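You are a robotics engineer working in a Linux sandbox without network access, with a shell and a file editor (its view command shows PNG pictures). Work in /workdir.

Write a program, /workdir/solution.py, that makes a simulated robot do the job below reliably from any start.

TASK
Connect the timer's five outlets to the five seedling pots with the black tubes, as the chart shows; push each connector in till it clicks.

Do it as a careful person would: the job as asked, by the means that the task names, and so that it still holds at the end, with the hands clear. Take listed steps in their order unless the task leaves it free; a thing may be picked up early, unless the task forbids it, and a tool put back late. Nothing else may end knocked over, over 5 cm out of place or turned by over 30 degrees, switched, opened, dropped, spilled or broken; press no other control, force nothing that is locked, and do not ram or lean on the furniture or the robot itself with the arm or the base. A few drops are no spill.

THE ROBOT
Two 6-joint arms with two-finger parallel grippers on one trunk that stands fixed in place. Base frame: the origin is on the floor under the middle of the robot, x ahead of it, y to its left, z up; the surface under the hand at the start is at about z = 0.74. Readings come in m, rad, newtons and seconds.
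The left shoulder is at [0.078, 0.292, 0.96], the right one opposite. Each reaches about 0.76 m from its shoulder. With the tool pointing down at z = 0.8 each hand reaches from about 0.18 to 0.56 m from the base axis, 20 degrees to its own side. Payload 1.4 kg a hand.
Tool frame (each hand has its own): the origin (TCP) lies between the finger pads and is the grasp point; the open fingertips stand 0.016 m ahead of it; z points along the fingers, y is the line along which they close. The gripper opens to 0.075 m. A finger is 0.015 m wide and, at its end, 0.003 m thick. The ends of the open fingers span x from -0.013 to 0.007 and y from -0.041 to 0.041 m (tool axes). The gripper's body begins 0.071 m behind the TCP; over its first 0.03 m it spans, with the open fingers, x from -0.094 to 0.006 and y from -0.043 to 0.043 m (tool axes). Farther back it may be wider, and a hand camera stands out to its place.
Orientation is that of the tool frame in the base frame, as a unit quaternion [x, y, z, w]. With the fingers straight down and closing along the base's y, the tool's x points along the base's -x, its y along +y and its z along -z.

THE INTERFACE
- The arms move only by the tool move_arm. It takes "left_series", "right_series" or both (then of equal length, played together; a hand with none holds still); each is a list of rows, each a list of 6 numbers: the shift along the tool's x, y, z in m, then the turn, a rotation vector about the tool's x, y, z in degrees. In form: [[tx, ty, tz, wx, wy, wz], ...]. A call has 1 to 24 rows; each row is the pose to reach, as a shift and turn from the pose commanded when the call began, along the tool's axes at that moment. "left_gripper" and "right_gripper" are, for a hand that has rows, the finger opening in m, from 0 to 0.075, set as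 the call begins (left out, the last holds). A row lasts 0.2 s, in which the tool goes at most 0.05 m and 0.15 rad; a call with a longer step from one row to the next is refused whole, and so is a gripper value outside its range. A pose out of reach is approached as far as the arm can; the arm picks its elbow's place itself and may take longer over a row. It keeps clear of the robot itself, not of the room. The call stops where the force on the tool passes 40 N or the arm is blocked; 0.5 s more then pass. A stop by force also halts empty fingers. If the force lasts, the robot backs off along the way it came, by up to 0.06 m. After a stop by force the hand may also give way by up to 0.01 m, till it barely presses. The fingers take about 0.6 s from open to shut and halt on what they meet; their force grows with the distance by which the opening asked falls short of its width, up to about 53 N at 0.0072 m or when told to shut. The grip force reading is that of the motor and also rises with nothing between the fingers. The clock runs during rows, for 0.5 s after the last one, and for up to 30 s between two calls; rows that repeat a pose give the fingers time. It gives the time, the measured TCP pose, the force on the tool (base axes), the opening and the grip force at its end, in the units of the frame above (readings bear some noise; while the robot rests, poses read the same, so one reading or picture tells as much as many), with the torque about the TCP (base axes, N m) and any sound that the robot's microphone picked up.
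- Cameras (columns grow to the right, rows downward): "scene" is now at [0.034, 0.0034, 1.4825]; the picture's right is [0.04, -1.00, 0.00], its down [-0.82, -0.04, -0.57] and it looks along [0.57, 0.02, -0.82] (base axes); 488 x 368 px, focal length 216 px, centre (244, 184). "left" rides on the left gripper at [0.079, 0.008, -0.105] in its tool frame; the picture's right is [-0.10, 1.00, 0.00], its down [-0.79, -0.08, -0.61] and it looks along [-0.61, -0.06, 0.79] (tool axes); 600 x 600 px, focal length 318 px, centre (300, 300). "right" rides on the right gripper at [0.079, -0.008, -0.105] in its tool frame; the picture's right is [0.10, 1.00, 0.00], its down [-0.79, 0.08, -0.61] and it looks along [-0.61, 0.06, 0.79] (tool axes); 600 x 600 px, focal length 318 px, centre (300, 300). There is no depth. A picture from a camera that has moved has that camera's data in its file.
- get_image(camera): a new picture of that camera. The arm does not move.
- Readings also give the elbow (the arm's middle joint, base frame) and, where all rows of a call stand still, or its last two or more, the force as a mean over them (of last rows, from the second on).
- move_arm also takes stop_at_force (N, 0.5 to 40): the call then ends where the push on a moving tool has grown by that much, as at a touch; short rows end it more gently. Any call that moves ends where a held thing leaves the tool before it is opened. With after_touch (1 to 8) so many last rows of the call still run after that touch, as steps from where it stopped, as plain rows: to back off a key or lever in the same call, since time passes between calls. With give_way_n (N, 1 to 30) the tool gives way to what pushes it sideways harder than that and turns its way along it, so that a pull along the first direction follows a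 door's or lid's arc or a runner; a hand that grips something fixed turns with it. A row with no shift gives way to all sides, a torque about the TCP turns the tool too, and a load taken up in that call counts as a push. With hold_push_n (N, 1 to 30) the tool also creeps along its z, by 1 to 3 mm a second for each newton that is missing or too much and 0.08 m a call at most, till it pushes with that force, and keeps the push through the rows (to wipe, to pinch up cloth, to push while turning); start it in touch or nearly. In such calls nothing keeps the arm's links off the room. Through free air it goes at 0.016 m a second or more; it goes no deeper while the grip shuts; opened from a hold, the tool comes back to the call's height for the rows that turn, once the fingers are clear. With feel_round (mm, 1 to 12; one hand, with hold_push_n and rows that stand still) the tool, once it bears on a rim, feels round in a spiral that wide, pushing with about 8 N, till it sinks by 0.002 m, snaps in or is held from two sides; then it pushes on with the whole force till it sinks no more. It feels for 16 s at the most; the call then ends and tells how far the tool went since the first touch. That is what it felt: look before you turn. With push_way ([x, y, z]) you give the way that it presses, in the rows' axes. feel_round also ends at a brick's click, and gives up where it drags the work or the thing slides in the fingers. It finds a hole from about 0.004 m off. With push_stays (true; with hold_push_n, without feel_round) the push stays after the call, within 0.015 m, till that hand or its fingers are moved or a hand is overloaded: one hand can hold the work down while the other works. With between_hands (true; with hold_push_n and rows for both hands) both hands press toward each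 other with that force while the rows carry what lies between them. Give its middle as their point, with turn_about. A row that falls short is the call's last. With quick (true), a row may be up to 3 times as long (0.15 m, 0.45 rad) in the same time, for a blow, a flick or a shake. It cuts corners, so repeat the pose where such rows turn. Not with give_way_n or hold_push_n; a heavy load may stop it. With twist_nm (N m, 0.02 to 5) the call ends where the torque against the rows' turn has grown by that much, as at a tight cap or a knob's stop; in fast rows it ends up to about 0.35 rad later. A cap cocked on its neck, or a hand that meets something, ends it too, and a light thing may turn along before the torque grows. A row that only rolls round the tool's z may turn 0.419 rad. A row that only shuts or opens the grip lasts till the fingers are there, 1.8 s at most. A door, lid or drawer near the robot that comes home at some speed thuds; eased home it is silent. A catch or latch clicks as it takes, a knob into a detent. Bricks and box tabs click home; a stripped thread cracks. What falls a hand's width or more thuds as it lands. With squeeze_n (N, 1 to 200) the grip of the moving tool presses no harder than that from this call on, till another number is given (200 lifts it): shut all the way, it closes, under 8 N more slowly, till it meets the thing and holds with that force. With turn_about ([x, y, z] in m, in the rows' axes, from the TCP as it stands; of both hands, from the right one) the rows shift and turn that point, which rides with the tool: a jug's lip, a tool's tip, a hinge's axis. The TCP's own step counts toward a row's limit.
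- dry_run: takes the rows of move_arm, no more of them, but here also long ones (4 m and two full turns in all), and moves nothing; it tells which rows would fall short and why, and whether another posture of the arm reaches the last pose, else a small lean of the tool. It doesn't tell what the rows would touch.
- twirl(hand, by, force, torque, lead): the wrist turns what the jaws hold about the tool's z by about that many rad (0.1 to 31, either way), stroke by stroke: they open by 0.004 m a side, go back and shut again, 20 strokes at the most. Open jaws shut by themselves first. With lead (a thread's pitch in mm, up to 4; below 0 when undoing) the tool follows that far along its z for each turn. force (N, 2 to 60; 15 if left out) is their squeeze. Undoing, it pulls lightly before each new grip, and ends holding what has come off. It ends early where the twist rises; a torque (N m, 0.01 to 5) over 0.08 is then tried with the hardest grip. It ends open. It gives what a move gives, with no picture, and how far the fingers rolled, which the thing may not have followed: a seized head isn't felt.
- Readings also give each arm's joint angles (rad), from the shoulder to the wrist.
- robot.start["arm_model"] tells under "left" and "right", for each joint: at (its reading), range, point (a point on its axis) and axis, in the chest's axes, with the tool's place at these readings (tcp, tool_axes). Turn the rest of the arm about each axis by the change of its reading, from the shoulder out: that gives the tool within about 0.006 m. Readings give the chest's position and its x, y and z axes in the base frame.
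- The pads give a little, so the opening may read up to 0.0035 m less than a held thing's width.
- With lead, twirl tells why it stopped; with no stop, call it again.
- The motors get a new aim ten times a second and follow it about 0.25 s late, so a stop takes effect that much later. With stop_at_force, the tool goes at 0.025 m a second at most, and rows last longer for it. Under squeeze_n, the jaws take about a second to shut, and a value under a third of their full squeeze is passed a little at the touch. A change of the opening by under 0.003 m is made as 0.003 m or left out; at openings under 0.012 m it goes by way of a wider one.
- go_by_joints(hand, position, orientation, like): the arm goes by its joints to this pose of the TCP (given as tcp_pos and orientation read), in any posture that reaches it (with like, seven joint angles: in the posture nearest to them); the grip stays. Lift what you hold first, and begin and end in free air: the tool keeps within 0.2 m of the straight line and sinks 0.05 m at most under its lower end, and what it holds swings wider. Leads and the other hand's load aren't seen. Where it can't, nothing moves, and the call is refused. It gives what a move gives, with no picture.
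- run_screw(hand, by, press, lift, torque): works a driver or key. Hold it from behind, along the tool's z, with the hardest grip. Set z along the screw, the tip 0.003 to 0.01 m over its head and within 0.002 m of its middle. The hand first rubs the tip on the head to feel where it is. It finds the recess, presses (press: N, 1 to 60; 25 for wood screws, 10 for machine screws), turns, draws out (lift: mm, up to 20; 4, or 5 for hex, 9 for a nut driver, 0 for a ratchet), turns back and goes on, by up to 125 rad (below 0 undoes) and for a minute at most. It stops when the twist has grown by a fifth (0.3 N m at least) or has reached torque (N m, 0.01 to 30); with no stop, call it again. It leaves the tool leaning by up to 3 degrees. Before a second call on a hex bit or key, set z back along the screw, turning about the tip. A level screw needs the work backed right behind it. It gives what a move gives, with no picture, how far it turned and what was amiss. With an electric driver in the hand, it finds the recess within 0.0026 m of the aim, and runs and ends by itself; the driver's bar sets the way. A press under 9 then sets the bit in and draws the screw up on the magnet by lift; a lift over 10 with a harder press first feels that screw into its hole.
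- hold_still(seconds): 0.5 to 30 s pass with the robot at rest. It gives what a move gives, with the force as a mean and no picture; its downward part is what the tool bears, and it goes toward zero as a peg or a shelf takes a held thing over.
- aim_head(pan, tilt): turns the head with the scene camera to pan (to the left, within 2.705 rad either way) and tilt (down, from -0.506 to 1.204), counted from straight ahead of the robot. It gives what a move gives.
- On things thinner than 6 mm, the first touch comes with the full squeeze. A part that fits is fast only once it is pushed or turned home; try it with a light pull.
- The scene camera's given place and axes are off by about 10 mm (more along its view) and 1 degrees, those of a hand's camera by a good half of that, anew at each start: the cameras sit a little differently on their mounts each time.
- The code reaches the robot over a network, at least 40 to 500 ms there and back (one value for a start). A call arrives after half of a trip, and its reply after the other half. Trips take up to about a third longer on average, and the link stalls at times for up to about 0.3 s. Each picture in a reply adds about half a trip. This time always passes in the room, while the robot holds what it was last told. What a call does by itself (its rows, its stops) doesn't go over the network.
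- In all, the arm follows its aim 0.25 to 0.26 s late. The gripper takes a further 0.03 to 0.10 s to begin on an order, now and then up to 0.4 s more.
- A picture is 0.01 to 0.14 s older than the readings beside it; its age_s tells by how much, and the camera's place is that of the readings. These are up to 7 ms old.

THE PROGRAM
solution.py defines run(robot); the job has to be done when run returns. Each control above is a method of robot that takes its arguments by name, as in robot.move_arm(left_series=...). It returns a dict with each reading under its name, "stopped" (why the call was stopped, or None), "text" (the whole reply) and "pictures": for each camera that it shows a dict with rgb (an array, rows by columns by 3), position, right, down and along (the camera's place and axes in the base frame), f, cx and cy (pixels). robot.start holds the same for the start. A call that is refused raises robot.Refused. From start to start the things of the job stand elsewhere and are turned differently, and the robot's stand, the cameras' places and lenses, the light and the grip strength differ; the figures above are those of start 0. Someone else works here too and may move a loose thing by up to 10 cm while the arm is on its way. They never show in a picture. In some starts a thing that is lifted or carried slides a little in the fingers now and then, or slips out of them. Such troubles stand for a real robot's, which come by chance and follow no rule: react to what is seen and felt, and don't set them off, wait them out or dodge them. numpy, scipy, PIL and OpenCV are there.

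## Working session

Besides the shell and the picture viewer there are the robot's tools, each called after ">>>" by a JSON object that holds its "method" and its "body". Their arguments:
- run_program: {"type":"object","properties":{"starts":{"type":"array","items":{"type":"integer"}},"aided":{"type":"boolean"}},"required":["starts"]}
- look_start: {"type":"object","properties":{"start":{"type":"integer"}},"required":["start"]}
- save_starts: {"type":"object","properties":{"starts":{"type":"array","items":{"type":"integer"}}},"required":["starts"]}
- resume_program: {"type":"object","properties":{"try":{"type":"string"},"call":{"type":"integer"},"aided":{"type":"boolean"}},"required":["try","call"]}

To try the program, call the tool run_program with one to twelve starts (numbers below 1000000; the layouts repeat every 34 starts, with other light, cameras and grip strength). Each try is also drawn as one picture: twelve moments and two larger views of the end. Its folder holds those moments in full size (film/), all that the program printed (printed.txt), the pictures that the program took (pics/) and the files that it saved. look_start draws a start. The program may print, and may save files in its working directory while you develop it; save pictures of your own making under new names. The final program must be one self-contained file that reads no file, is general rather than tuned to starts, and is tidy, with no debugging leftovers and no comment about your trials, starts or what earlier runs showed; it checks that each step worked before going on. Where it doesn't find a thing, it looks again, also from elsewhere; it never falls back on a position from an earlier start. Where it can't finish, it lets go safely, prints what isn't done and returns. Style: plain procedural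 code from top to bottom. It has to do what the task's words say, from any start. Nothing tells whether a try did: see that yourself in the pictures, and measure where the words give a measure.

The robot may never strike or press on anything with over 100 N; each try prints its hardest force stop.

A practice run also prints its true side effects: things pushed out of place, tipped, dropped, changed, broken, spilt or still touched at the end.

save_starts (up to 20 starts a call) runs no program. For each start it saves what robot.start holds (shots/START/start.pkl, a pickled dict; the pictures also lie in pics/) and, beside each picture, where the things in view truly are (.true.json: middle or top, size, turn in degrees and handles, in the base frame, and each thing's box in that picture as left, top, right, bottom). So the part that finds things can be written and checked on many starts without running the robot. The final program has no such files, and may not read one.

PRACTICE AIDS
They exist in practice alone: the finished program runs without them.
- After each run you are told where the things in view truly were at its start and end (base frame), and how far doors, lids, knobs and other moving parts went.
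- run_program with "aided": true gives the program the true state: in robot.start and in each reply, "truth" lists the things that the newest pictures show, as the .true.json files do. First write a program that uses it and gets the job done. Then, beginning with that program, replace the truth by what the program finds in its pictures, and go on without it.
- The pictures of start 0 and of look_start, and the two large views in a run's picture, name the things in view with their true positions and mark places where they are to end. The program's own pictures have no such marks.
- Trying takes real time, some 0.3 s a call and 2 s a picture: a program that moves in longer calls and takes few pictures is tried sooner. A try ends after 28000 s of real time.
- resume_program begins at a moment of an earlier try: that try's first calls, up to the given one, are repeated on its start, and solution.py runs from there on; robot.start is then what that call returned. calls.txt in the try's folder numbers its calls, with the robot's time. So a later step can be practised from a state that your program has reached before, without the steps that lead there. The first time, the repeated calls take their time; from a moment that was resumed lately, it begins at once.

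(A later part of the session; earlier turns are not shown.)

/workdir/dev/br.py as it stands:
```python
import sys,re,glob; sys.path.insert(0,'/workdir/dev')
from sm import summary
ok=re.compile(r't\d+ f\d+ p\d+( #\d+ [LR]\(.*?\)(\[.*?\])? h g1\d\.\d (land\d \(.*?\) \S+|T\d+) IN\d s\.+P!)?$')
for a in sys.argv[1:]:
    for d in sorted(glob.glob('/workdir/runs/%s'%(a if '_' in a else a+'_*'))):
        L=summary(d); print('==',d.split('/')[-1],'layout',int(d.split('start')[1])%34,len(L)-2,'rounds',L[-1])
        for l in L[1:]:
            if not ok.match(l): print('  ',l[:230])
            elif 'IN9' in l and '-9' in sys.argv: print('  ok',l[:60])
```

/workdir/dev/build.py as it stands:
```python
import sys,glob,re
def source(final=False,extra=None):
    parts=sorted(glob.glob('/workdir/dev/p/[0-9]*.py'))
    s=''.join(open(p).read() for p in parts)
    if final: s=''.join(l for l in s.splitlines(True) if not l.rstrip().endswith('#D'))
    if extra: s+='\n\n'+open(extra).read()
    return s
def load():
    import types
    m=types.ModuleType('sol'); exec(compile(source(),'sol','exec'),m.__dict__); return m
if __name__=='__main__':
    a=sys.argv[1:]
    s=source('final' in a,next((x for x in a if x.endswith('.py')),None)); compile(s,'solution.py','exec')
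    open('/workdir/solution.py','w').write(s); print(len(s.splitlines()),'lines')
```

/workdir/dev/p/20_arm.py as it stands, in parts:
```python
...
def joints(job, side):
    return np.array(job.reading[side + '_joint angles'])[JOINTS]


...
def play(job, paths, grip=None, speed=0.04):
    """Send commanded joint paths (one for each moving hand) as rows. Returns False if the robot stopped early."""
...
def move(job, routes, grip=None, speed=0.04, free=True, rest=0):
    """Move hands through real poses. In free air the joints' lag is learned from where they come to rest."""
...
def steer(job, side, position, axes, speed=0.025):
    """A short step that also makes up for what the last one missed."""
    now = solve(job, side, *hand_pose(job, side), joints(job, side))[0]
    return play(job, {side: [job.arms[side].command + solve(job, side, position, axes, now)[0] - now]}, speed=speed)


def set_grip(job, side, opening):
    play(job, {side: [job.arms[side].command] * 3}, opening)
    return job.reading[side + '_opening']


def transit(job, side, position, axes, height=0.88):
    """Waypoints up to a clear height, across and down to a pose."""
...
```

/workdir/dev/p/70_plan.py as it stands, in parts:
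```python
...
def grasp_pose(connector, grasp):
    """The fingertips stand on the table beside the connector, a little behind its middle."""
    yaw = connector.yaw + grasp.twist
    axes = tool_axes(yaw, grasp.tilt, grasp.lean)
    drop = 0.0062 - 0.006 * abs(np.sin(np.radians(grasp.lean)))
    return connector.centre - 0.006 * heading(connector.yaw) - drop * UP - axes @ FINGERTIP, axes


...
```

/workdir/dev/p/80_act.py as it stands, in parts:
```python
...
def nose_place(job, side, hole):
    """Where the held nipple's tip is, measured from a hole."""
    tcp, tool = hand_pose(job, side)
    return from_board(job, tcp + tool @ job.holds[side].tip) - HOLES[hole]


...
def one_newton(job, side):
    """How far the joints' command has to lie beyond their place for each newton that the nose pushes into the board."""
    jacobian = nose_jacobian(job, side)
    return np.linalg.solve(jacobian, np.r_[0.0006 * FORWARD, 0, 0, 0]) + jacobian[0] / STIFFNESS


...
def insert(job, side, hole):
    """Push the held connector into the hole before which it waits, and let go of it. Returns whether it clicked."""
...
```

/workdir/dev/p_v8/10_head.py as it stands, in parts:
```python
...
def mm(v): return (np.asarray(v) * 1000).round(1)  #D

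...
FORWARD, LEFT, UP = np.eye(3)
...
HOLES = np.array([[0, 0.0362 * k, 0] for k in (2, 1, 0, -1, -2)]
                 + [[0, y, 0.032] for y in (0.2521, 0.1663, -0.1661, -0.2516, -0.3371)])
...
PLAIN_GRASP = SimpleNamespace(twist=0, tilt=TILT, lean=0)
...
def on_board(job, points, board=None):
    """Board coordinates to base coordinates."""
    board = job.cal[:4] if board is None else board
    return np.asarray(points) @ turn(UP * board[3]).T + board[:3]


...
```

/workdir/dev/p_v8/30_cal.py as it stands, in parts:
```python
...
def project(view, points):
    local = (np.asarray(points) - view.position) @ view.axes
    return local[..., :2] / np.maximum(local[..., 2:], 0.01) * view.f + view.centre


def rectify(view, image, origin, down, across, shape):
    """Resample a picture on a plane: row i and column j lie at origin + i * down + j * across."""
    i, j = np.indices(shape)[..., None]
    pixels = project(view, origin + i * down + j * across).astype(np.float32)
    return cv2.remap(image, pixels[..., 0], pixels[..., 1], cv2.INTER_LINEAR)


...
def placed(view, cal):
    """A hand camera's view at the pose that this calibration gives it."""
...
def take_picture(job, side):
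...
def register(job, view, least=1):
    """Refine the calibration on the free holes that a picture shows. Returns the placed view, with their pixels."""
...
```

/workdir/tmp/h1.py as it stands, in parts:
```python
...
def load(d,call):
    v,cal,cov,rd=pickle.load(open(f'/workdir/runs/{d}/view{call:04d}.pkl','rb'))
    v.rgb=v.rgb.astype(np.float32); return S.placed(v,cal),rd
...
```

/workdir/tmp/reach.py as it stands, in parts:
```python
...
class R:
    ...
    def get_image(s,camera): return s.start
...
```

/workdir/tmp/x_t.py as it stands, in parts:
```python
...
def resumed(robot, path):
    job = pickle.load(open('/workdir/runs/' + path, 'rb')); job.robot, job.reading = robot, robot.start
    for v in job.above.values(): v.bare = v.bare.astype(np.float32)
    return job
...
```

```bash
cd /workdir && python3 dev/br.py 039 | cut -c1-230; python3 dev/sm.py 039_start133 039_start128 039_start125 | cut -c1-200; grep -E "INSERT|push" runs/039_start133/log.txt | cut -c1-100
```

```text
== 039_start103 layout 1 14 rounds t672 f0 p10
   t103 f9 p1 #59 R(-123 -287 y-60 c0.26) h g0.0
   t171 f8 p2 #100 L(-34 122 y91 c0.04)[0 12 -14] h g10.9 lay(-78 147 y94)
   t195 f8 p2 #116 R(-25 -357 y-86 c0.06)[0 36 28] h g10.7 lay(-119 -369 y-100)
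   t479 f3 p7 #277 R(-171 -336 y-91 c0.07) h g12.4 T530 lay(-124 -493 y-94)
== 039_start109 layout 7 11 rounds t609 f0 p10
   t163 f8 p2 #94 L(-108 282 y95 c0.11) h g12.4 land3 (-140 344) 383.8 <105:left the tool> LOST
== 039_start114 layout 12 14 rounds t749 f0 p10
   t107 f9 p1 #60 R(-130 -344 y-78 c0.35) h g0.0
   t128 f9 p1 #73 R(-125 -342 y-80 c0.69)[15 36 0] h g0.0
   t149 f9 p1 #86 R(-95 -336 y-84 c0.10)[15 36 0] h g12.6 T529 lay(-104 -403 y-92)
   t178 f9 p1 | UNPLUG left 0 call 105 g12.6 <114:pop> pull10 land0 (-110 -248) -247.6 IN0 s....P!
   t698 f1 p9 #379 R(-114 -359 y-37 c0.03) h g12.6 T499 IN9 s....P! CLOSE 9 1.0
== 039_start120 layout 18 19 rounds t877 f0 p10
   t41 f10 p0 #28 L(-53 335 y101 c0.10)[-15 36 0] h g12.4 UNFIT(-0.3 -2.0 1.6 0.59) lay(-112 354 y96)
   t136 f9 p1 #77 R(-131 -351 y-77 c0.72) h g0.0
   t158 f9 p1 #90 R(-127 -350 y-80 c0.73)[15 36 0] h g0.0
   t178 f9 p1 #103 R(-99 -358 y-78 c0.14) h g12.4 T530 lay(-135 -400 y-94)
   t209 f9 p1 | UNPLUG left 0 call 122 g12.4 <131:pop> pull10 land0 (-155 -308) -347.6 IN0 s...P!
   t274 f9 p1 #153 R(-143 -259 y-90 c0.66)[15 36 0] h g12.4 UNFIT(0.4 2.0 -7.0 0.66) lay(-99 -306 y-84)
   t299 f9 p1 #170 R(-100 -307 y-79 c0.16) h g12.4 T530 lay(-96 -364 y-90)
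   t564 f5 p5 #311 R(-117 -370 y-27 c0.52) h g12.4 UNFIT(0.1 1.0 -6.2 0.72) lay(-147 -392 y-92)
   t747 f2 p8 #417 L(-85 216 y98 c0.15)[-30 36 0] h g10.9 UNFIT(-0.5 -1.8 4.8 0.65) lay(-121 236 y94)
== 039_start121 layout 19 12 rounds t758 f0 p10
   t44 f9 p0! #28 L(-141 315 y84 c0.06) h g12.5 land3 (-110 344) 383.8 HOIST IN3 s............ s.....P!
   t206 f8 p2 #108 R(-27 -382 y-81 c0.06)[0 36 14] h g11.0 lay(-109 -400 y-98)
   t234 f8 p2 #124 L(-69 206 y103 c0.06)[180 36 0] h g12.5 lay(-104 236 y94)
== 039_start122 layout 20 12 rounds t585 f0 p10
   t302 f5 p5 #176 R(-145 -304 y-75 c0.38) h g0.0 <187:thud>
   t322 f5 p5 #189 R(-143 -308 y-68 c0.37)[-15 36 0] h g7.7
== 039_start123 layout 21 12 rounds t624 f0 p10
   t264 f6 p4 #151 L(-201 232 y84 c0.12)[0 12 0] h g12.5 lay(-122 250 y82)
   t552 f1 p9 #315 R(-126 -265 y-16 c0.06)[-15 36 0] h g12.5 UNFIT(-6.8 -0.4 -1.0 0.68) lay(-129 -392 y-90)
== 039_start125 layout 23 11 rounds t851 f0 p10
   t386 f5 p5 #180 R(-100 -247 y-46 c0.17) h g12.3 T502 IN7 s....PP <205:blocked>P ASTRAY s.. s.. s........PP <243:blocked>P lay(-159 -307 y-94) ASTRAY
== 039_start126 layout 24 11 rounds t733 f0 p10
   t46 f10 p0 #28 L(-13 339 y92 c0.06)[0 12 0] h g12.5 lay(-113 358 y100)
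   t325 f6 p4 #165 L(-135 299 y89 c0.08) h g12.5 land3 (-110 344) 383.8 IN3 s....P!P!
   t561 f2 p8 #283 R(-162 -367 y-78 c0.03) h g12.5 land4 (-125 -372) -372.4 IN4 s.. s............ s....P!
== 039_start128 layout 26 23 rounds t1119 f0 p10
   t45 f10 p0 #28 L(-30 180 y88 c0.05)[-15 36 -10] h g12.1 land0 (-110 -308) -347.6 IN0 UNFIT(0.2 0.8 -4.2 0.66) lay(-124 273 y92)
   t348 f6 p4 #170 L(-120 276 y91 c0.11) h g12.3 UNFIT(0.1 1.0 4.8 0.63) lay(-122 336 y90)
   t602 f2 p8 #303 R(-218 36 y-87 c0.03)[180 36 0] h g12.5 lay(-112 -84 y-80)
   t632 f2 p8 #320 R(-106 -81 y-87 c0.26)[30 36 0] h g11.0 UNFIT(0.2 0.8 7.4 0.47) lay(-134 -124 y-92)
   t658 f2 p8 #337 R(-135 -124 y-75 c0.15)[15 36 0] h g11.2 UNFIT(-0.1 -0.4 4.8 0.59) lay(-102 -184 y-86)
   t684 f2 p8 #354 R(-103 -182 y-71 c0.34) h g7.7
   t706 f2 p8 #367 R(-103 -182 y-71 c0.31)[15 36 0] h g3.5
   t728 f2 p8 #380 R(-77 -179 y-50 c0.27)[15 36 0] h g12.5 land4 (-125 -372) -372.4 <391:pop> IN4 UNFIT(-0.3 -1.8 10.0 0.52) lay(-158 167 y94) CLOSE 0 0.0 CLOSE 7 0.17
   t788 f4 p6 #408 L(-156 170 y103 c0.06)[-30 36 0] h g0.0
   t810 f4 p6 #421 L(-190 165 y136 c0.12)[180 36 0] h g12.5 lay(-111 186 y82)
   t839 f4 p6 #437 L(-118 187 y94 c0.11)[-15 36 0] h g12.1 UNFIT(-1.0 0.0 8.0 0.48) lay(-82 205 y86)
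== 039_start130 layout 28 10 rounds t597 f0 p10
== 039_start133 layout 31 13 rounds t689 f0 p10
   t39 f10 p0 #28 L(-20 228 y89 c0.14)[0 12 -28] h g10.9 lay(-102 267 y98)
   t275 f6 p4 #161 R(-32 -201 y-84 c0.08)[15 36 10] h g12.3 land0 (-125 -308) -347.6 IN0 UNFIT(-0.8 -0.6 -5.2 0.65) lay(-177 250 y94) <184:out of reach> ASTRAY
   t330 f6 p4 #189 R(-216 -368 y-93 c0.04) h g12.3 land0 (-125 -308) -347.6 ASTRAY IN0 s....P!
   t540 f2 p8 #307 R(-117 -241 y-83 c0.27) h g12.2 UNFIT(-2.3 0.6 -6.0 0.62) lay(-117 -304 y-90)
   t619 f1 p9 #353 R(-135 -328 y-39 c0.03) h g12.1 T494 IN9 s...........P! CLOSE 9 1.0
== 039_start133
LINES [(3, 6, 'left'), (1, 5, 'left'), (0, 7, 'right'), (2, 8, 'right'), (4, 9, 'right')] [ 0.4659 -0.0168 0.7754 -0.0247]
t39 f10 p0 #28 L(-20 228 y89 c0.14)[0 12 -28] h g10.9 lay(-102 267 y98)
t65 f10 p0 #44 L(-46 296 y74 c0.11) h g10.9 land3 (-125 344) 383.8 IN3 s....P!
t125 f9 p1 #75 L(-129 339 y73 c0.11) h g12.3 T501 IN6 s...P!
t172 f8 p2 #103 L(-69 427 y70 c0.14) h g12.3 land1 (-125 416) 456.2 IN1 s....P!
t228 f7 p3 #133 L(-119 330 y65 c0.08) h g12.3 T500 IN5 s...P!
t275 f6 p4 #161 R(-32 -201 y-84 c0.08)[15 36 10] h g12.3 land0 (-125 -308) -347.6 IN0 UNFIT(-0.8 -0.6 -5.2 0.65) lay(-177 250 y94) <184:out of reach> ASTRAY
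t330 f6 p4 #189 R(-216 -368 y-93 c0.04) h g12.3 land0 (-125 -308) -347.6 ASTRAY IN0 s....P!
t390 f5 p5 #221 R(-110 -304 y-74 c0.09) h g12.3 T501 IN7 s...P!
t437 f4 p6 #249 R(-165 -305 y-91 c0.08) h g12.5 land2 (-125 -380) -380.0 IN2 s...P!
t494 f3 p7 #279 R(-103 -357 y-56 c0.04) h g12.5 T499 IN8 s...P!
t540 f2 p8 #307 R(-117 -241 y-83 c0.27) h g12.2 UNFIT(-2.3 0.6 -6.0 0.62) lay(-117 -304 y-90)
t565 f2 p8 #324 R(-98 -294 y-83 c0.13) h g12.3 land4 (-140 -372) -372.4 IN4 s...P!
t619 f1 p9 #353 R(-135 -328 y-39 c0.03) h g12.1 T494 IN9 s...........P! CLOSE 9 1.0
t689 f0 p10
== 039_start128
LINES [(0, 7, 'left'), (3, 6, 'left'), (1, 5, 'left'), (2, 8, 'right'), (4, 9, 'right')] [0.5165 0.0421 0.7752 0.0087]
t45 f10 p0 #28 L(-30 180 y88 c0.05)[-15 36 -10] h g12.1 land0 (-110 -308) -347.6 IN0 UNFIT(0.2 0.8 -4.2 0.66) lay(-124 273 y92)
t107 f10 p0 #53 L(-81 266 y90 c0.07) h g12.5 land0 (-110 -308) -347.6 IN0 s...P!
t180 f9 p1 #84 R(-107 -308 y-72 c0.11) h g12.5 T499 IN7 s...P!
t232 f8 p2 #112 L(-193 244 y93 c0.05) h g12.5 land3 (-125 344) 383.8 IN3 s...P!
t297 f7 p3 #142 L(-119 327 y72 c0.09) h g12.3 T501 IN6 s...P!
t348 f6 p4 #170 L(-120 276 y91 c0.11) h g12.3 UNFIT(0.1 1.0 4.8 0.63) lay(-122 336 y90)
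t377 f6 p4 #187 L(-129 334 y85 c0.14) h g12.5 land1 (-110 416) 456.2 IN1 s....P!
t439 f5 p5 #217 L(-118 341 y45 c0.03) h g12.3 T498 IN5 s...P!
t490 f4 p6 #245 R(-144 -282 y-71 c0.07) h g12.5 land2 (-110 -380) -380.0 IN2 s...P!
t551 f3 p7 #275 R(-96 -341 y-46 c0.03) h g12.5 T498 IN8 s...P!
t602 f2 p8 #303 R(-218 36 y-87 c0.03)[180 36 0] h g12.5 lay(-112 -84 y-80)
t632 f2 p8 #320 R(-106 -81 y-87 c0.26)[30 36 0] h g11.0 UNFIT(0.2 0.8 7.4 0.47) lay(-134 -124 y-92)
t658 f2 p8 #337 R(-135 -124 y-75 c0.15)[15 36 0] h g11.2 UNFIT(-0.1 -0.4 4.8 0.59) lay(-102 -184 y-86)
t684 f2 p8 #354 R(-103 -182 y-71 c0.34) h g7.7
t706 f2 p8 #367 R(-103 -182 y-71 c0.31)[15 36 0] h g3.5
t728 f2 p8 #380 R(-77 -179 y-50 c0.27)[15 36 0] h g12.5 land4 (-125 -372) -372.4 <391:pop> IN4 UNFIT(-0.3 -1.8 10.0 0.52) lay(-158 167 y94) CLOSE 0 0.0 CLOSE 7 0.17
t788 f4 p6 #408 L(-156 170 y103 c0.06)[-30 36 0] h g0.0
t810 f4 p6 #421 L(-190 165 y136 c0.12)[180 36 0] h g12.5 lay(-111 186 y82)
t839 f4 p6 #437 L(-118 187 y94 c0.11)[-15 36 0] h g12.1 UNFIT(-1.0 0.0 8.0 0.48) lay(-82 205 y86)
t866 f4 p6 #454 L(-87 207 y89 c0.11)[-15 36 0] h g11.9 land0 (-110 -268) -267.6 IN0 s...P!
t936 f3 p7 #485 R(-91 -305 y-32 c0.03) h g12.3 T499 IN7 s...P!
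t987 f2 p8 #513 R(-142 -346 y-82 c0.07) h g12.5 land4 (-110 -372) -372.4 IN4 s..........P!
t1068 f1 p9 #549 R(-103 -350 y-29 c0.03) h g12.5 T495 IN9 s...P!
t1119 f0 p10
== 039_start125
LINES [(3, 6, 'left'), (1, 5, 'left'), (0, 7, 'right'), (2, 8, 'right'), (4, 9, 'right')] [ 0.5035 -0.0088 0.7752 0.0058]
t49 f10 p0 #28 L(-40 197 y89 c0.07)[-15 36 -10] h g10.8 land3 (-125 344) 383.8 IN3 s......P!
t128 f9 p1 #61 L(-123 329 y70 c0.08) h g12.3 T501 IN6 s...P!
t184 f8 p2 #89 L(-177 303 y92 c0.07) h g12.3 land1 (-140 416) 456.2 IN1 s....P!
t254 f7 p3 #119 L(-169 362 y54 c0.02) h g12.3 T501 IN5 s....P!
t313 f6 p4 #148 R(-160 -308 y-70 c0.08) h g12.3 land0 (-110 -308) -347.6 IN0 s.....P!
t386 f5 p5 #180 R(-100 -247 y-46 c0.17) h g12.3 T502 IN7 s....PP <205:blocked>P ASTRAY s.. s.. s........PP <243:blocked>P lay(-159 -307 y-94) ASTRAY
t547 f5 p5 #254 R(-153 -312 y-68 c0.11) h g12.3 T502 IN7 s...P!
t603 f4 p6 #282 R(-78 -383 y-90 c0.14) h g12.3 land2 (-155 -380) -380.0 IN2 s....P!
t674 f3 p7 #313 R(-151 -351 y-58 c0.28) h g12.3 T498 IN8 s...P!
t730 f2 p8 #341 R(-129 -345 y-89 c0.16) h g12.3 land4 (-155 -372) -372.4 IN4 s...P!
t795 f1 p9 #370 R(-139 -355 y-38 c0.06) h g12.3 T496 IN9 s...P!
t851 f0 p10
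INSERT left 3 t 99.0 call 59
   push 16 [ 7.2  0.  -0.4] snap 0.0108 True
INSERT left 6 t 149.5 call 88
   push 16 [ 8.7 -1.7 -0.7] snap 0.0123 True
INSERT left 1 t 202.5 call 117
   push 16 [ 7.3 -0.1 -0.4] snap 0.0123 True
INSERT left 5 t 252.9 call 146
   push 16 [ 8.6 -0.7 -0.8] snap 0.0123 True
INSERT right 0 t 308.6 call 176
INSERT right 0 t 364.7 call 205
   push 16 [ 7.7  0.1 -1.3] snap 0.0123 True
INSERT right 7 t 414.6 call 234
   push 16 [8.7 0.5 1.2] snap 0.0123 True
INSERT right 2 t 471.3 call 264
   push 16 [ 8.8 -0.1  1.1] snap 0.0123 True
INSERT right 8 t 517.6 call 292
   push 16 [ 8.8 -0.2  1.2] snap 0.0123 True
INSERT right 4 t 596.8 call 338
   push 16 [8.4 0.  1.2] snap 0.0123 True
INSERT right 9 t 642.9 call 366
   push 16 [ 8.1 -2.4  0.5] snap 0.0109 True
```

```bash
cd /workdir && python3 dev/vw.py 039_start133 s999 039_start128 s999 039_start125 s999 039_start122 s999; ls runs/039_start133 | head -5; ls runs/039_start133/film
```

```text
calls.txt
film
film.png
job0028.pkl
job0044.pkl
00_0s.png
01_20s.png
02_57s.png
03_86s.png
04_125s.png
05_160s.png
06_224s.png
07_284s.png
08_396s.png
09_495s.png
10_643s.png
11_693s.png
```

View /workdir/tmp/a.png

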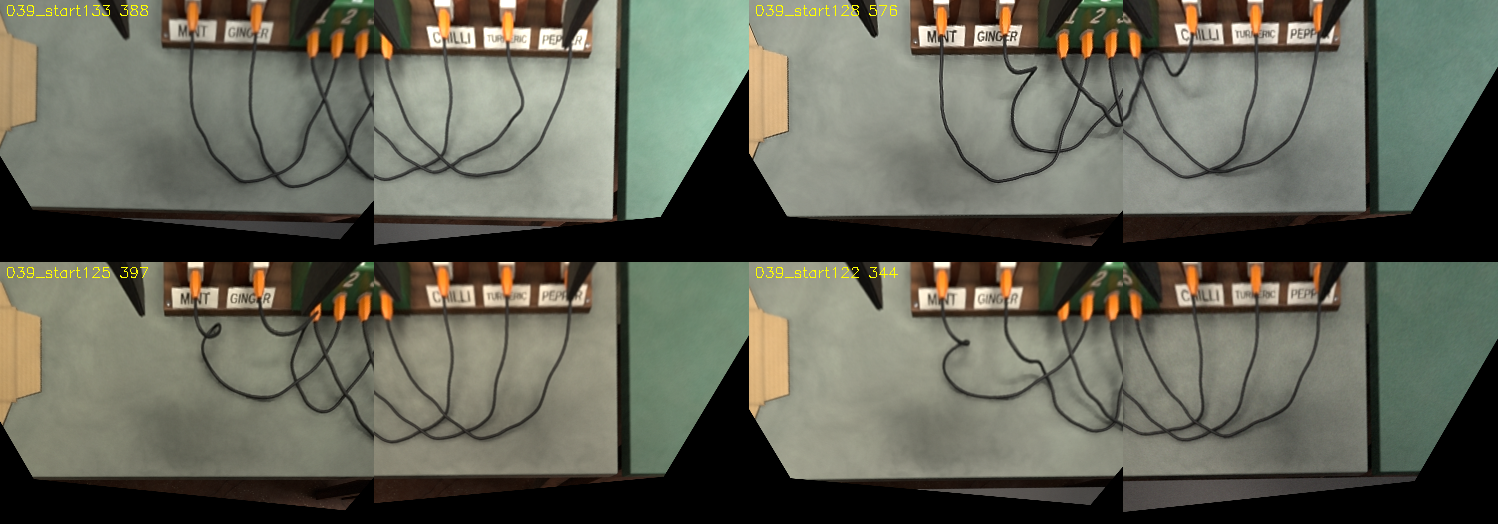

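```bash
cd /workdir && cat > tmp/crop8.py <<'E'
import glob,sys,pickle,re,os,numpy as np,cv2
sys.path.insert(0,'dev'); import build; m=build.load()
from types import SimpleNamespace
run,hole,lo=sys.argv[1],int(sys.argv[2]),int(sys.argv[3])
tiles=[]
for f in sorted(glob.glob('runs/%s/view*.pkl'%run)):
    call=int(f[-8:-4])
    if call<lo: continue
    v,cal,cov,rd=pickle.load(open(f,'rb')); v.rgb=v.rgb.astype(np.float32)
    job=SimpleNamespace(cal=cal); pv=m.placed(v,cal)
    c=m.on_board(job,m.HOLES[hole]); p=m.project(pv,c)
    if np.abs(p-300).max()>280: continue
    im=m.rectify(pv,pv.rgb,c+[0.025,0.115,0],-m.FORWARD*0.0004,-m.LEFT*0.0004,(170,360))
    im=np.clip(im*1.2,0,255).astype(np.uint8); cv2.putText(im,'%d d%.0f'%(call,1000*np.linalg.norm(pv.position-c)),(2,12),0,0.45,(255,255,0),1); tiles.append(im)
while len(tiles)%4: tiles.append(0*tiles[0])
cv2.imwrite('tmp/a.png',np.vstack([np.hstack(tiles[i:i+4]) for i in range(0,len(tiles),4)])[...,::-1])
E
python3 tmp/crop8.py 039_start133 8 295; sed -n 296,306p runs/039_start133/calls.txt | cut -c1-200; awk '/INSERT right 8/{f=1} f{print}' runs/039_start133/log.txt | grep -v -E "absorbed|stroke|down|seated" | cut -c1-170 | head -70
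```

```text
296 521.9 s move_arm
297 523.1 s move_arm
298 525.7 s move_arm
299 528.3 s move_arm
300 531.1 s move_arm
301 534.7 s move_arm
302 535.5 s move_arm
303 536.9 s move_arm
304 538.3 s move_arm
305 540.5 s move_arm
306 540.6 s get_image
INSERT right 8 t 517.6 call 292
   moved right call 293 t 519.0 err [-1.   0.8  2.8] surprise [ 7. -9. -5. 19.  8.  7.] [-1 -1  1 -1 -1 -1]
   holes right call 294 [4, 8, 9] of 17 dots
   held ahead -1.7 aside 0.0 above -1.2 score 0.71 call 294
   touch [ 1.8 -0.6  0.9] level 0.8
   call 301 t 534.7 ['heard: snap']
   push 16 [ 8.8 -0.2  1.2] snap 0.0123 True
   moved left call 305 t 540.5 err [0.7 0.4 0.4] surprise [ -8.  -0.  -1.  -2.  -9. -10.] [ 1 -1  1  0  1  1]
   moved right call 305 t 540.5 err [ 1.6  3.9 -0.3] surprise [13. 14. -7.  0. -1. 14.] [ 1 -1 -1  1 -1  1]
   holes left call 306 [4] of 7 dots
   holes right call 307 [] of 5 dots
SURVEY 2 t 540.5 plugged {0, 1, 2, 3, 5, 6, 7, 8} ['(-169 261 -0 y97 c0.13)', '(-117 -241 -0 y-83 c0.27)']
   urgent []
PICK (-117 -241 -0 y-83 c0.27) right 0 36.0 0 call 307
   moved right call 308 t 545.7 err [ 0.1  0.5 -0.5] surprise [ 4.  2.  2. -0.  2.  7.] [ 1  1  1 -1  1  1]
   holes right call 309 [9] of 3 dots
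   hover ('(-116 -241 -0 y-84 c0.00)', array([ 0.5, -0.4,  0. ]), np.float64(0.87)) call 309
   grip 0.0122 at [2.3 2.6 3.4]
   held ahead -2.3 aside 0.6 above -6.0 score 0.62 call 317
   moved left call 322 t 565.8 err [-1.2  0.9 -0.1] surprise [ -7.  -2. -10.   2.  -8. -10.] [1 0 0 1 1 1]
   moved right call 322 t 565.8 err [0.1 1.  1.4] surprise [ 4.  4. -7.  4. -2.  2.] [ 1 -1 -1  1 -1 -1]
   holes left call 323 [4] of 12 dots
   holes right call 324 [] of 6 dots
SURVEY 2 t 565.8 plugged {0, 1, 2, 3, 5, 6, 7, 8} ['(-202 199 -0 y104 c0.35)', '(-98 -294 -0 y-83 c0.13)']
   urgent []
PICK (-98 -294 -0 y-83 c0.13) right 0 36.0 0 call 324
   moved right call 325 t 571.2 err [ 0.3 -3.1  0.5] surprise [-9. -3.  2. -6.  3. -7.] [-1  1  1 -1  1  1]
   holes right call 326 [9] of 3 dots
   hover ('(-95 -296 -0 y-84 c0.00)', array([ 2.6, -2.3,  0. ]), np.float64(0.87)) call 326
   grip 0.0123 at [-0.2  3.5 -1. ]
   held ahead 0.2 aside 0.6 above -0.0 score 0.6 call 334
LAND right 4 (-140 -372 -0 y-75 c0.00) -372.4 True
INSERT right 4 t 596.8 call 338
   moved right call 339 t 598.4 err [ 0.6 -1.6 -1.6] surprise [-7.  4.  1. -5. -8. -8.] [-1 -1  1 -1 -1 -1]
   holes right call 340 [4] of 11 dots
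   held ahead 0.2 aside 0.2 above 0.4 score 0.66 call 340
   touch [ 0.8 -1.1  1.8] level 1.1
   call 347 t 613.9 ['heard: snap']
   push 16 [8.4 0.  1.2] snap 0.0123 True
   moved left call 351 t 619.9 err [-0.1 -0.2  0. ] surprise [ -0.   0.   0.  -1.  -2. -22.] [ 1  1 -1 -1  1  0]
   moved right call 351 t 619.9 err [-0.8  2.3  0. ] surprise [15.  4. -2.  4.  3. 12.] [-1 -1 -1  1 -1 -1]
   holes left call 352 [] of 9 dots
   holes right call 353 [] of 9 dots
SURVEY 1 t 619.9 plugged {0, 1, 2, 3, 4, 5, 6, 7, 8} ['(-135 -328 -0 y-39 c0.03)']
   mate (-140 -372 -0 y-75 c0.00) [(-0.03, '(-135 -328 -0 y-39 c0.03)')]
PICK (-135 -328 -0 y-39 c0.03) right 0 36.0 0 call 353
   moved right call 354 t 624.0 err [-1.8 -2.   3.1] surprise [ -6. -19.   2.  14.   1. -13.] [-1  1  1 -1  1  1]
   holes right call 355 [9] of 2 dots
   hover ('(-134 -328 -0 y-38 c0.05)', array([ 0.4, -0.7,  0. ]), np.float64(0.9)) call 355
   grip 0.0121 at [ 0.1 -1.1 -1.4]
   held ahead -0.1 aside 0.2 above 0.4 score 0.57 call 363
   TETHER 494.6 [-1.9, 8.6, 0.2] 0.0121
   moved right call 366 t 642.9 err [ 1.2 -1.   2.3] surprise [-5. -6.  1. -6. -4. -5.] [ 1 -1  1 -1 -1 -1]
INSERT right 9 t 642.9 call 366
   moved right call 367 t 644.3 err [-2.3 -1.4 -2.1] surprise [-5.  1.  8. -1. -3. -8.] [-1  1 -1 -1 -1 -1]
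   holes right call 368 [9] of 16 dots
   held ahead -0.1 aside -0.2 above 0.2 score 0.7 call 368
   touch [ 2.4 -2.2  1.9] level 0.7
   call 383 t 681.2 ['heard: snap']
   push 16 [ 8.1 -2.4  0.5] snap 0.0109 True
   moved left call 387 t 687.0 err [ 0.  -0.   0.8] surprise [-12. -11.  -9.   2. -26. -22.] [0 0 0 1 0 0]
   moved right call 387 t 687.0 err [1.4 1.1 0.1] surprise [ 5.  4. -2. -4.  3.  5.] [ 1 -1 -1  1  1  1]
   holes left call 388 [] of 10 dots
   holes right call 389 [] of 4 dots
   moved right call 390 t 689.7 err [ 2.9 -0.1  1.7] surprise [  4.  10. -14.   3.   4.   0.] [-1  1  1 -1 -1 -1]
   holes right call 391 [] of 7 dots
   CLOSE 9 1.0
SURVEY 0 t 689.7 plugged {0, 1, 2, 3, 4, 5, 6, 7, 8, 9} []
   moved left call 392 t 692.8 err [-4.6 -3.4 -1.4] surprise [ 9. -5. 12. 12. 14.  3.] [-1  1 -1  1 -1 -1]
   moved right call 392 t 692.8 err [ 0.1 -0.8  0.4] surprise [-3.  5. -7.  3. -2.  4.] [-1  1 -1  1  1 -1]
```

View /workdir/tmp/a.png

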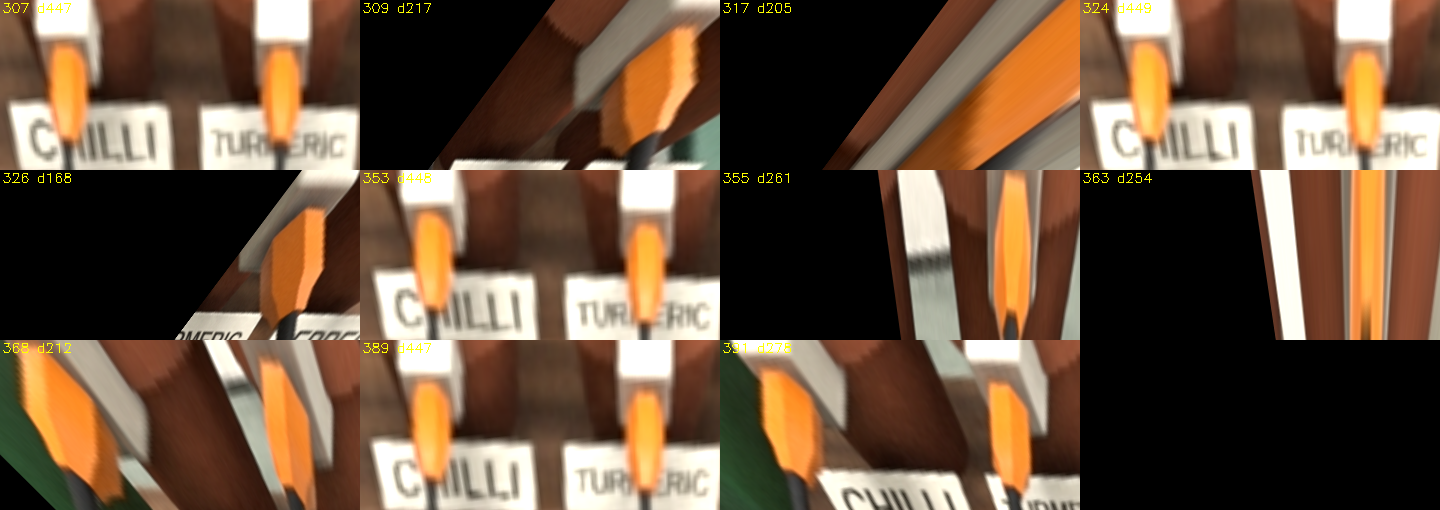

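```bash
cd /workdir && cat tmp/res.py; ls runs/039_start133/job*; cat tmp/res.py - > tmp/x_t.py <<'E'

def where(job, side, hole, tag):
    r = job.robot.get_image(camera=side)
    c = on_board(job, HOLES[hole])
    near = [t for t in r['truth'] if 'connector' in str(t.get('name', t)) and np.linalg.norm(np.array(t['middle']) - c) < 0.03]
    print(tag, [(t['middle'], t.get('turn')) for t in near], repr(job.heard)); job.heard = ''

def run(robot):
    job = resumed(robot, '039_start133/job0307.pkl')
    side, hole = 'right', 8
    print(robot.start['truth'][:2])
    where(job, side, hole, 'start')
    connector = SimpleNamespace(centre=on_board(job, HOLES[hole] + [-0.014, 0, 0]), yaw=np.degrees(job.cal[3]))
    position, axes = grasp_pose(connector, PLAIN_GRASP)
    move(job, {side: transit(job, side, position + [-0.025, 0, 0.05], axes)}, 0.025, rest=1)
    register(job, take_picture(job, side))
    connector = SimpleNamespace(centre=on_board(job, HOLES[hole] + [-0.014, 0, 0]), yaw=np.degrees(job.cal[3]))
    position, axes = grasp_pose(connector, PLAIN_GRASP)
    move(job, {side: [(position + [-0.012, 0, 0.022], axes)]}, speed=0.02, free=False)
    for height in (0.012, 0.005, 0.001, 0): steer(job, side, position + height * np.array([-0.4, 0, 1]), axes)
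    print(set_grip(job, side, 0.0))
    tip = (on_board(job, HOLES[hole] + 0.009 * FORWARD) - position) @ axes
    job.holds[side] = SimpleNamespace(tip=tip, droop=0.0)
    where(job, side, hole, 'gripped')
    rest, newton = joints(job, side) - job.arms[side].lag.mean(0), one_newton(job, side)
    for force in (16, 0, -2, -3, -4, -5, -6, -7, -8, -9, -10, -11, -12, -13, -14, -16, -18):
        play(job, {side: [rest + force * newton] * 2}, speed=0.01)
        h = job.heard
        where(job, side, hole, 'F %d nose %s' % (force, mm(nose_place(job, side, hole))))
        if 'pop' in h: break
        if force < -3:
            play(job, {side: [rest] * 2}, speed=0.01); where(job, side, hole, '    relaxed')
    for force in (0, 2, 4, 6, 8, 10, 12, 14, 16):
        play(job, {side: [rest + force * newton] * 2}, speed=0.01)
        where(job, side, hole, 'F %d nose %s' % (force, mm(nose_place(job, side, hole))))
E
python3 dev/build.py tmp/x_t.py; python3 - <<'E'
import pickle
v=pickle.load(open('/workdir/runs/037_start69/view0062.pkl','rb'))[0]; print(v.truth[:3])
E
```

```text
from PIL import Image
IMS = []
def resumed(robot, path):
    job = pickle.load(open('/workdir/runs/' + path, 'rb')); job.robot, job.reading = robot, robot.start
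    for v in job.above.values(): v.bare = v.bare.astype(np.float32)
    return job
def snap(job):
    p = job.robot.get_image(camera='scene')['pictures']['scene']['rgb']
    IMS.append(np.array(Image.fromarray(np.asarray(p, np.uint8)[120:290, 110:380]).resize((405, 255), Image.BICUBIC)))
    ims = IMS + [0 * IMS[0]] * (-len(IMS) % 3)
    Image.fromarray(np.vstack([np.hstack(ims[i:i + 3]) for i in range(0, len(ims), 3)])).save('seq.png')
runs/039_start133/job0028.pkl
runs/039_start133/job0044.pkl
runs/039_start133/job0075.pkl
runs/039_start133/job0103.pkl
runs/039_start133/job0133.pkl
runs/039_start133/job0161.pkl
runs/039_start133/job0189.pkl
runs/039_start133/job0221.pkl
runs/039_start133/job0249.pkl
runs/039_start133/job0279.pkl
runs/039_start133/job0307.pkl
runs/039_start133/job0324.pkl
runs/039_start133/job0353.pkl
runs/039_start133/job0391.pkl
1455 lines
[{'name': 'drip tube', 'centre': [0.323, -0.089, 0.744], 'corners': [[0.329, -0.322, 0.746], [0.329, -0.322, 0.746], [0.318, 0.143, 0.746], [0.318, 0.143, 0.746]], 'top_z': 0.748}, {'name': 'tube connector', 'centre': [0.314, 0.163, 0.746], 'size': [0.014, 0.012, 0.042], 'yaw': 12.0, 'tilt': 90, 'foot_top_z': [0.74, 0.752]}, {'name': 'tube connector', 'centre': [0.332, -0.342, 0.746], 'size': [0.014, 0.012, 0.042], 'yaw': -172.0, 'tilt': 90, 'foot_top_z': [0.74, 0.752]}]
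```

```bash
cd /workdir && sed -i "s/t\['middle'\]/t['centre']/g; s/t.get('turn')/t.get('yaw'), t.get('tilt')/; /print(robot.start/d" tmp/x_t.py && python3 dev/build.py tmp/x_t.py
```

```text
1454 lines
```

>>> {"method": "resume_program", "body": {"try": "039_start133", "call": 307, "aided": true}}

```text
start 133: the program ran to its end; ended at 615 s after 69 calls; force stops 0; side effects: drip tube2 a is still touched; picture: runs/040_start133/film.png
truly, at the start (base frame, m): drip tube middle [0.25, -0.124, 0.743]; tube connector middle [0.261, 0.13, 0.746], turned -3.0 degrees; tube connector middle [0.238, -0.377, 0.746], turned 177.0 degrees; drip tube middle [0.28, -0.061, 0.743]; tube connector middle [0.27, 0.193, 0.746], turned 2.0 degrees; tube connector middle [0.29, -0.314, 0.746], turned -178.0 degrees; drip tube middle [0.372, 0.035, 0.746]; tube connector middle [0.407, 0.286, 0.746], turned -16.0 degrees; tube connector middle [0.325, -0.213, 0.746], turned 162.0 degrees; drip tube middle [0.363, -0.125, 0.745]; tube connector middle [0.39, 0.128, 0.746], turned -5.0 degrees; tube connector middle [0.329, -0.376, 0.746], turned 171.0 degrees; drip tube middle [0.431, -0.036, 0.743]; tube connector middle [0.434, 0.218, 0.746], turned -1.0 degrees; tube connector middle [0.429, -0.29, 0.746], turned 179.0 degrees
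truly, at the end (base frame, m): drip tube middle [0.322, -0.072, 0.767]; tube connector middle [0.442, -0.175, 0.808], turned -90.0 degrees; tube connector middle [0.44, 0.061, 0.776], turned -89.0 degrees; drip tube middle [0.316, -0.143, 0.768]; tube connector middle [0.431, -0.263, 0.801], turned -90.0 degrees; tube connector middle [0.44, -0.011, 0.776], turned -89.0 degrees; drip tube middle [0.318, 0.06, 0.762]; tube connector middle [0.44, -0.046, 0.776], turned -91.0 degrees; tube connector middle [0.442, 0.155, 0.808], turned -90.0 degrees; drip tube middle [0.32, 0.138, 0.763]; tube connector middle [0.44, 0.026, 0.775], turned -90.0 degrees; tube connector middle [0.442, 0.24, 0.808], turned -90.0 degrees; drip tube middle [0.308, -0.001, 0.752]; tube connector middle [0.337, -0.253, 0.746], turned -173.0 degrees; tube connector middle [0.284, 0.252, 0.748], turned 4.0 degrees; chart middle [0.729, -0.051, 0.873], turned -80.0 degrees
truly, parts that move: brown sampler box right lid wing turns from 90 (shut) to 0 (open) degrees: 0 at the start, 0 to 0 on the way, 0 at the end; brown sampler box lid flap turns from 90 (shut) to 0 (open) degrees: 0 at the start, 0 to 0 on the way, -0 at the end; brown sampler box back wall turns from 90 (shut) to 0 (open) degrees: -0 at the start, -0 to -0 on the way, -0 at the end
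start [([0.442, -0.26, 0.808], -90.0, 90)] 'snap'
0.0125
gripped [([0.442, -0.26, 0.808], -89.0, 90)] ''
F 16 nose [ 9.4 -0.1  0.5] [([0.442, -0.26, 0.808], -90.0, 89)] ''
F 0 nose [9.6 0.3 0.2] [([0.442, -0.26, 0.808], -90.0, 90)] ''
F -2 nose [ 8.8  1.1 -0.1] [([0.442, -0.26, 0.808], -90.0, 90)] ''
F -3 nose [ 8.1  2.2 -0.2] [([0.442, -0.26, 0.808], -90.0, 90)] ''
F -4 nose [ 8.1  0.5 -0.7] [([0.442, -0.26, 0.808], -90.0, 91)] ''
    relaxed [([0.442, -0.26, 0.808], -90.0, 91)] ''
F -5 nose [ 7.7  1.2 -0.3] [([0.442, -0.26, 0.808], -90.0, 91)] ''
    relaxed [([0.442, -0.26, 0.808], -90.0, 91)] ''
F -6 nose [ 7.1  0.8 -0.7] [([0.442, -0.26, 0.808], -90.0, 91)] ''
    relaxed [([0.442, -0.26, 0.808], -90.0, 91)] ''
F -7 nose [ 6.3  1.6 -1.9] [([0.442, -0.26, 0.808], -90.0, 91)] ''
    relaxed [([0.442, -0.26, 0.808], -90.0, 91)] ''
F -8 nose [ 5.4  2.  -1.9] [([0.442, -0.26, 0.808], -90.0, 91)] ''
    relaxed [([0.442, -0.26, 0.808], -90.0, 91)] ''
F -9 nose [ 3.7  1.2 -1.9] [([0.44, -0.26, 0.808], -90.0, 91)] ''
    relaxed [([0.44, -0.26, 0.808], -90.0, 91)] ''
F -10 nose [ 2.4  2.9 -2.3] [([0.439, -0.26, 0.808], -90.0, 91)] ''
    relaxed [([0.439, -0.26, 0.808], -90.0, 90)] ''
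F -11 nose [-61.9  -5.9 -36.9] [] 'pop'
F 0 nose [-0.1 -2.  -6.5] [([0.432, -0.262, 0.802], -90.0, 89)] ''
F 2 nose [ 0.4 -2.7 -6.3] [([0.432, -0.262, 0.802], -90.0, 89)] ''
F 4 nose [ 0.9 -2.8 -5.9] [([0.432, -0.262, 0.802], -90.0, 89)] ''
F 6 nose [ 1.7 -2.9 -5.5] [([0.432, -0.262, 0.802], -90.0, 89)] ''
F 8 nose [ 2.4 -3.  -4.9] [([0.432, -0.262, 0.802], -90.0, 89)] ''
F 10 nose [ 2.9 -3.1 -4.6] [([0.432, -0.262, 0.802], -90.0, 89)] ''
F 12 nose [ 3.6 -3.6 -4.7] [([0.432, -0.262, 0.802], -90.0, 88)] ''
F 14 nose [-2.1 -2.4 -8.1] [] ''
F 16 nose [-1.4 -2.5 -7.5] [([0.431, -0.263, 0.801], -90.0, 88)] ''
```

```bash
cd /workdir && awk '/INSERT right 7/{f=1} f{print} /SURVEY/{if(f)exit}' runs/039_start125/log.txt | grep -v absorbed | cut -c1-190; python3 dev/vw.py 039_start125 195 210 218 226
```

```text
INSERT right 7 t 415.7 call 193
   moved right call 194 t 417.4 err [ 0.2 -1.2  0.2] surprise [-3. -4.  6. -7. -2. -4.] [-1 -1  1 -1 -1 -1]
   holes right call 195 [2, 4, 7, 8] of 12 dots
   held ahead -0.9 aside 0.4 above 0.4 score 0.66 call 195
   touch [1.5 1.6 2.7] level 0.9
   stroke [-0.7 -2.4] drag 0.8 side 0.0 -> [1.  1.  1.7]
   stroke [-0.7  4.2] drag 1.9 side -0.2 -> [ 2.  -0.9  4.7]
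   stroke [-0.7 -2.4] drag 1.8 side -0.2 -> [ 2.9 -1.   3.2]
   stroke [-2.3  4.2] drag 2.6 side -0.2 -> [ 4.5 -0.9  4.9]
   push 16 [ 3.1 -0.1 -1.1]  0.0123 True
   push 19 [ 3.9 -0.  -1.9]  0.0123 True
   call 205 t 445.9 ['stopped in row 10 (right hand): the arm was blocked; the commanded pose is now the measured one']
   push 24 [ 4.2  0.3 -2.4]  0.0123 False
   back [-8.2  1.5  9.1]
   moved right call 209 t 452.4 err [ 5.1  0.4 -1.6] surprise [  4.   9.   9. -45.  20. -12.] [-1 -1  1 -1 -1 -1]
   ASTRAY right [  4.   9.   9. -45.  20. -12.] call 209
   holes right call 211 [2, 4, 7, 8] of 10 dots
   held ahead -0.9 aside 0.0 above 0.6 score 0.63 call 211
   touch [ 0.9 -0.7  9.3] level 3.6
   stroke [-0.7  0.3] drag 0.8 side 0.0 -> [ 0.7 -2.4  8.5]
   stroke [-0.7  6.9] drag 2.6 side 0.2 -> [ 1.6 -1.9 13.1]
   back [-23.8  -6.7  11.1]
   moved right call 219 t 469.7 err [-2.2 -1.7  3. ] surprise [ -7. -21.  20. -11. -13.  -5.] [-1 -1  1 -1 -1 -1]
   holes right call 220 [2, 4, 7, 8] of 10 dots
   held ahead -0.9 aside 0.0 above 0.4 score 0.66 call 220
   touch [0.9 0.9 4.7] level -1.5
   stroke [-0.7 -4.8] drag 0.8 side 0.0 -> [ 2.8 -0.6  3.5]
   stroke [-0.7  1.8] drag 2.6 side -0.0 -> [ 2.3 -0.7  4.9]
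   back [-24.   -3.9   3.5]
   moved right call 228 t 485.9 err [-1.3  0.4  0.6] surprise [ -3.  -8.  10.  -9. -13.  -2.] [-1 -1  1 -1 -1 -1]
   holes right call 229 [2, 4, 7, 8] of 13 dots
   held ahead -0.9 aside 0.0 above 0.8 score 0.65 call 229
   touch [ 0.7 -2.8  5.6] level 1.1
   stroke [-0.7 -2.2] drag 0.8 side 0.0 -> [ 0.4 -2.7  3.3]
   stroke [-0.7  4.4] drag 2.3 side 0.2 -> [ 1.  -2.5  8.1]
   stroke [-0.7 -2.2] drag 1.2 side 0.5 -> [ 0.4 -2.5  3.5]
   stroke [-2.3  4.4] drag 2.6 side 0.7 -> [ 1.5 -2.4  7.7]
   stroke [-3.4 -2.2] drag 1.7 side 0.7 -> [ 0.5 -3.4  3. ]
   stroke [-2.   4.4] drag 2.6 side 0.7 -> [ 1.6 -1.   6.7]
   stroke [-0.  -2.2] drag 1.9 side 0.6 -> [ 1.8 -0.4  3.5]
   stroke [1.4 4.4] drag 2.6 side 0.6 -> [2.1 0.3 5.7]
   push 16 [ 4.7 -0.9 -1. ]  0.0123 True
   push 19 [ 5.2 -0.9 -1.1]  0.0123 True
   call 243 t 527.0 ['stopped in row 10 (right hand): the arm was blocked; the commanded pose is now the measured one']
   push 24 [ 3.4 -0.5 -2.4]  0.0123 False
   back [-16.2  -2.4   2.6]
   lay down at (-159 -307 -0 y-94 c0.00)
   moved left call 251 t 546.2 err [-1.2 -0.8 -0.5] surprise [ 5. -2.  3.  1.  1.  2.] [-1 -1  1  1 -1 -1]
   moved right call 251 t 546.2 err [-0.9 -1.5 -3. ] surprise [  2. -42.  47. -44.  13.  11.] [ 1 -1 -1  1 -1 -1]
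   ASTRAY right [  2. -42.  47. -44.  13.  11.] call 251
   holes left call 253 [2, 4, 7] of 14 dots
   holes right call 254 [2, 4, 7, 8] of 8 dots
   seated {0: [np.float32(0.7), np.float32(1.0)], 1: [np.float32(1.0), np.float32(1.0)], 3: [np.float32(1.0), np.float32(1.0)], 5: [np.float32(1.0), 0.0], 6: [np.float32(1.0), np.float32(1.0
SURVEY 5 t 547.5 plugged {0, 1, 3, 5, 6} ['(-153 -312 -0 y-68 c0.11)', '(-158 159 -0 y96 c0.06)', '(-131 -347 -0 y-90 c0.15)', '(-77 -383 -0 y-90 c0.12)', '(-72 123 -0 y85 c0.05)']
```

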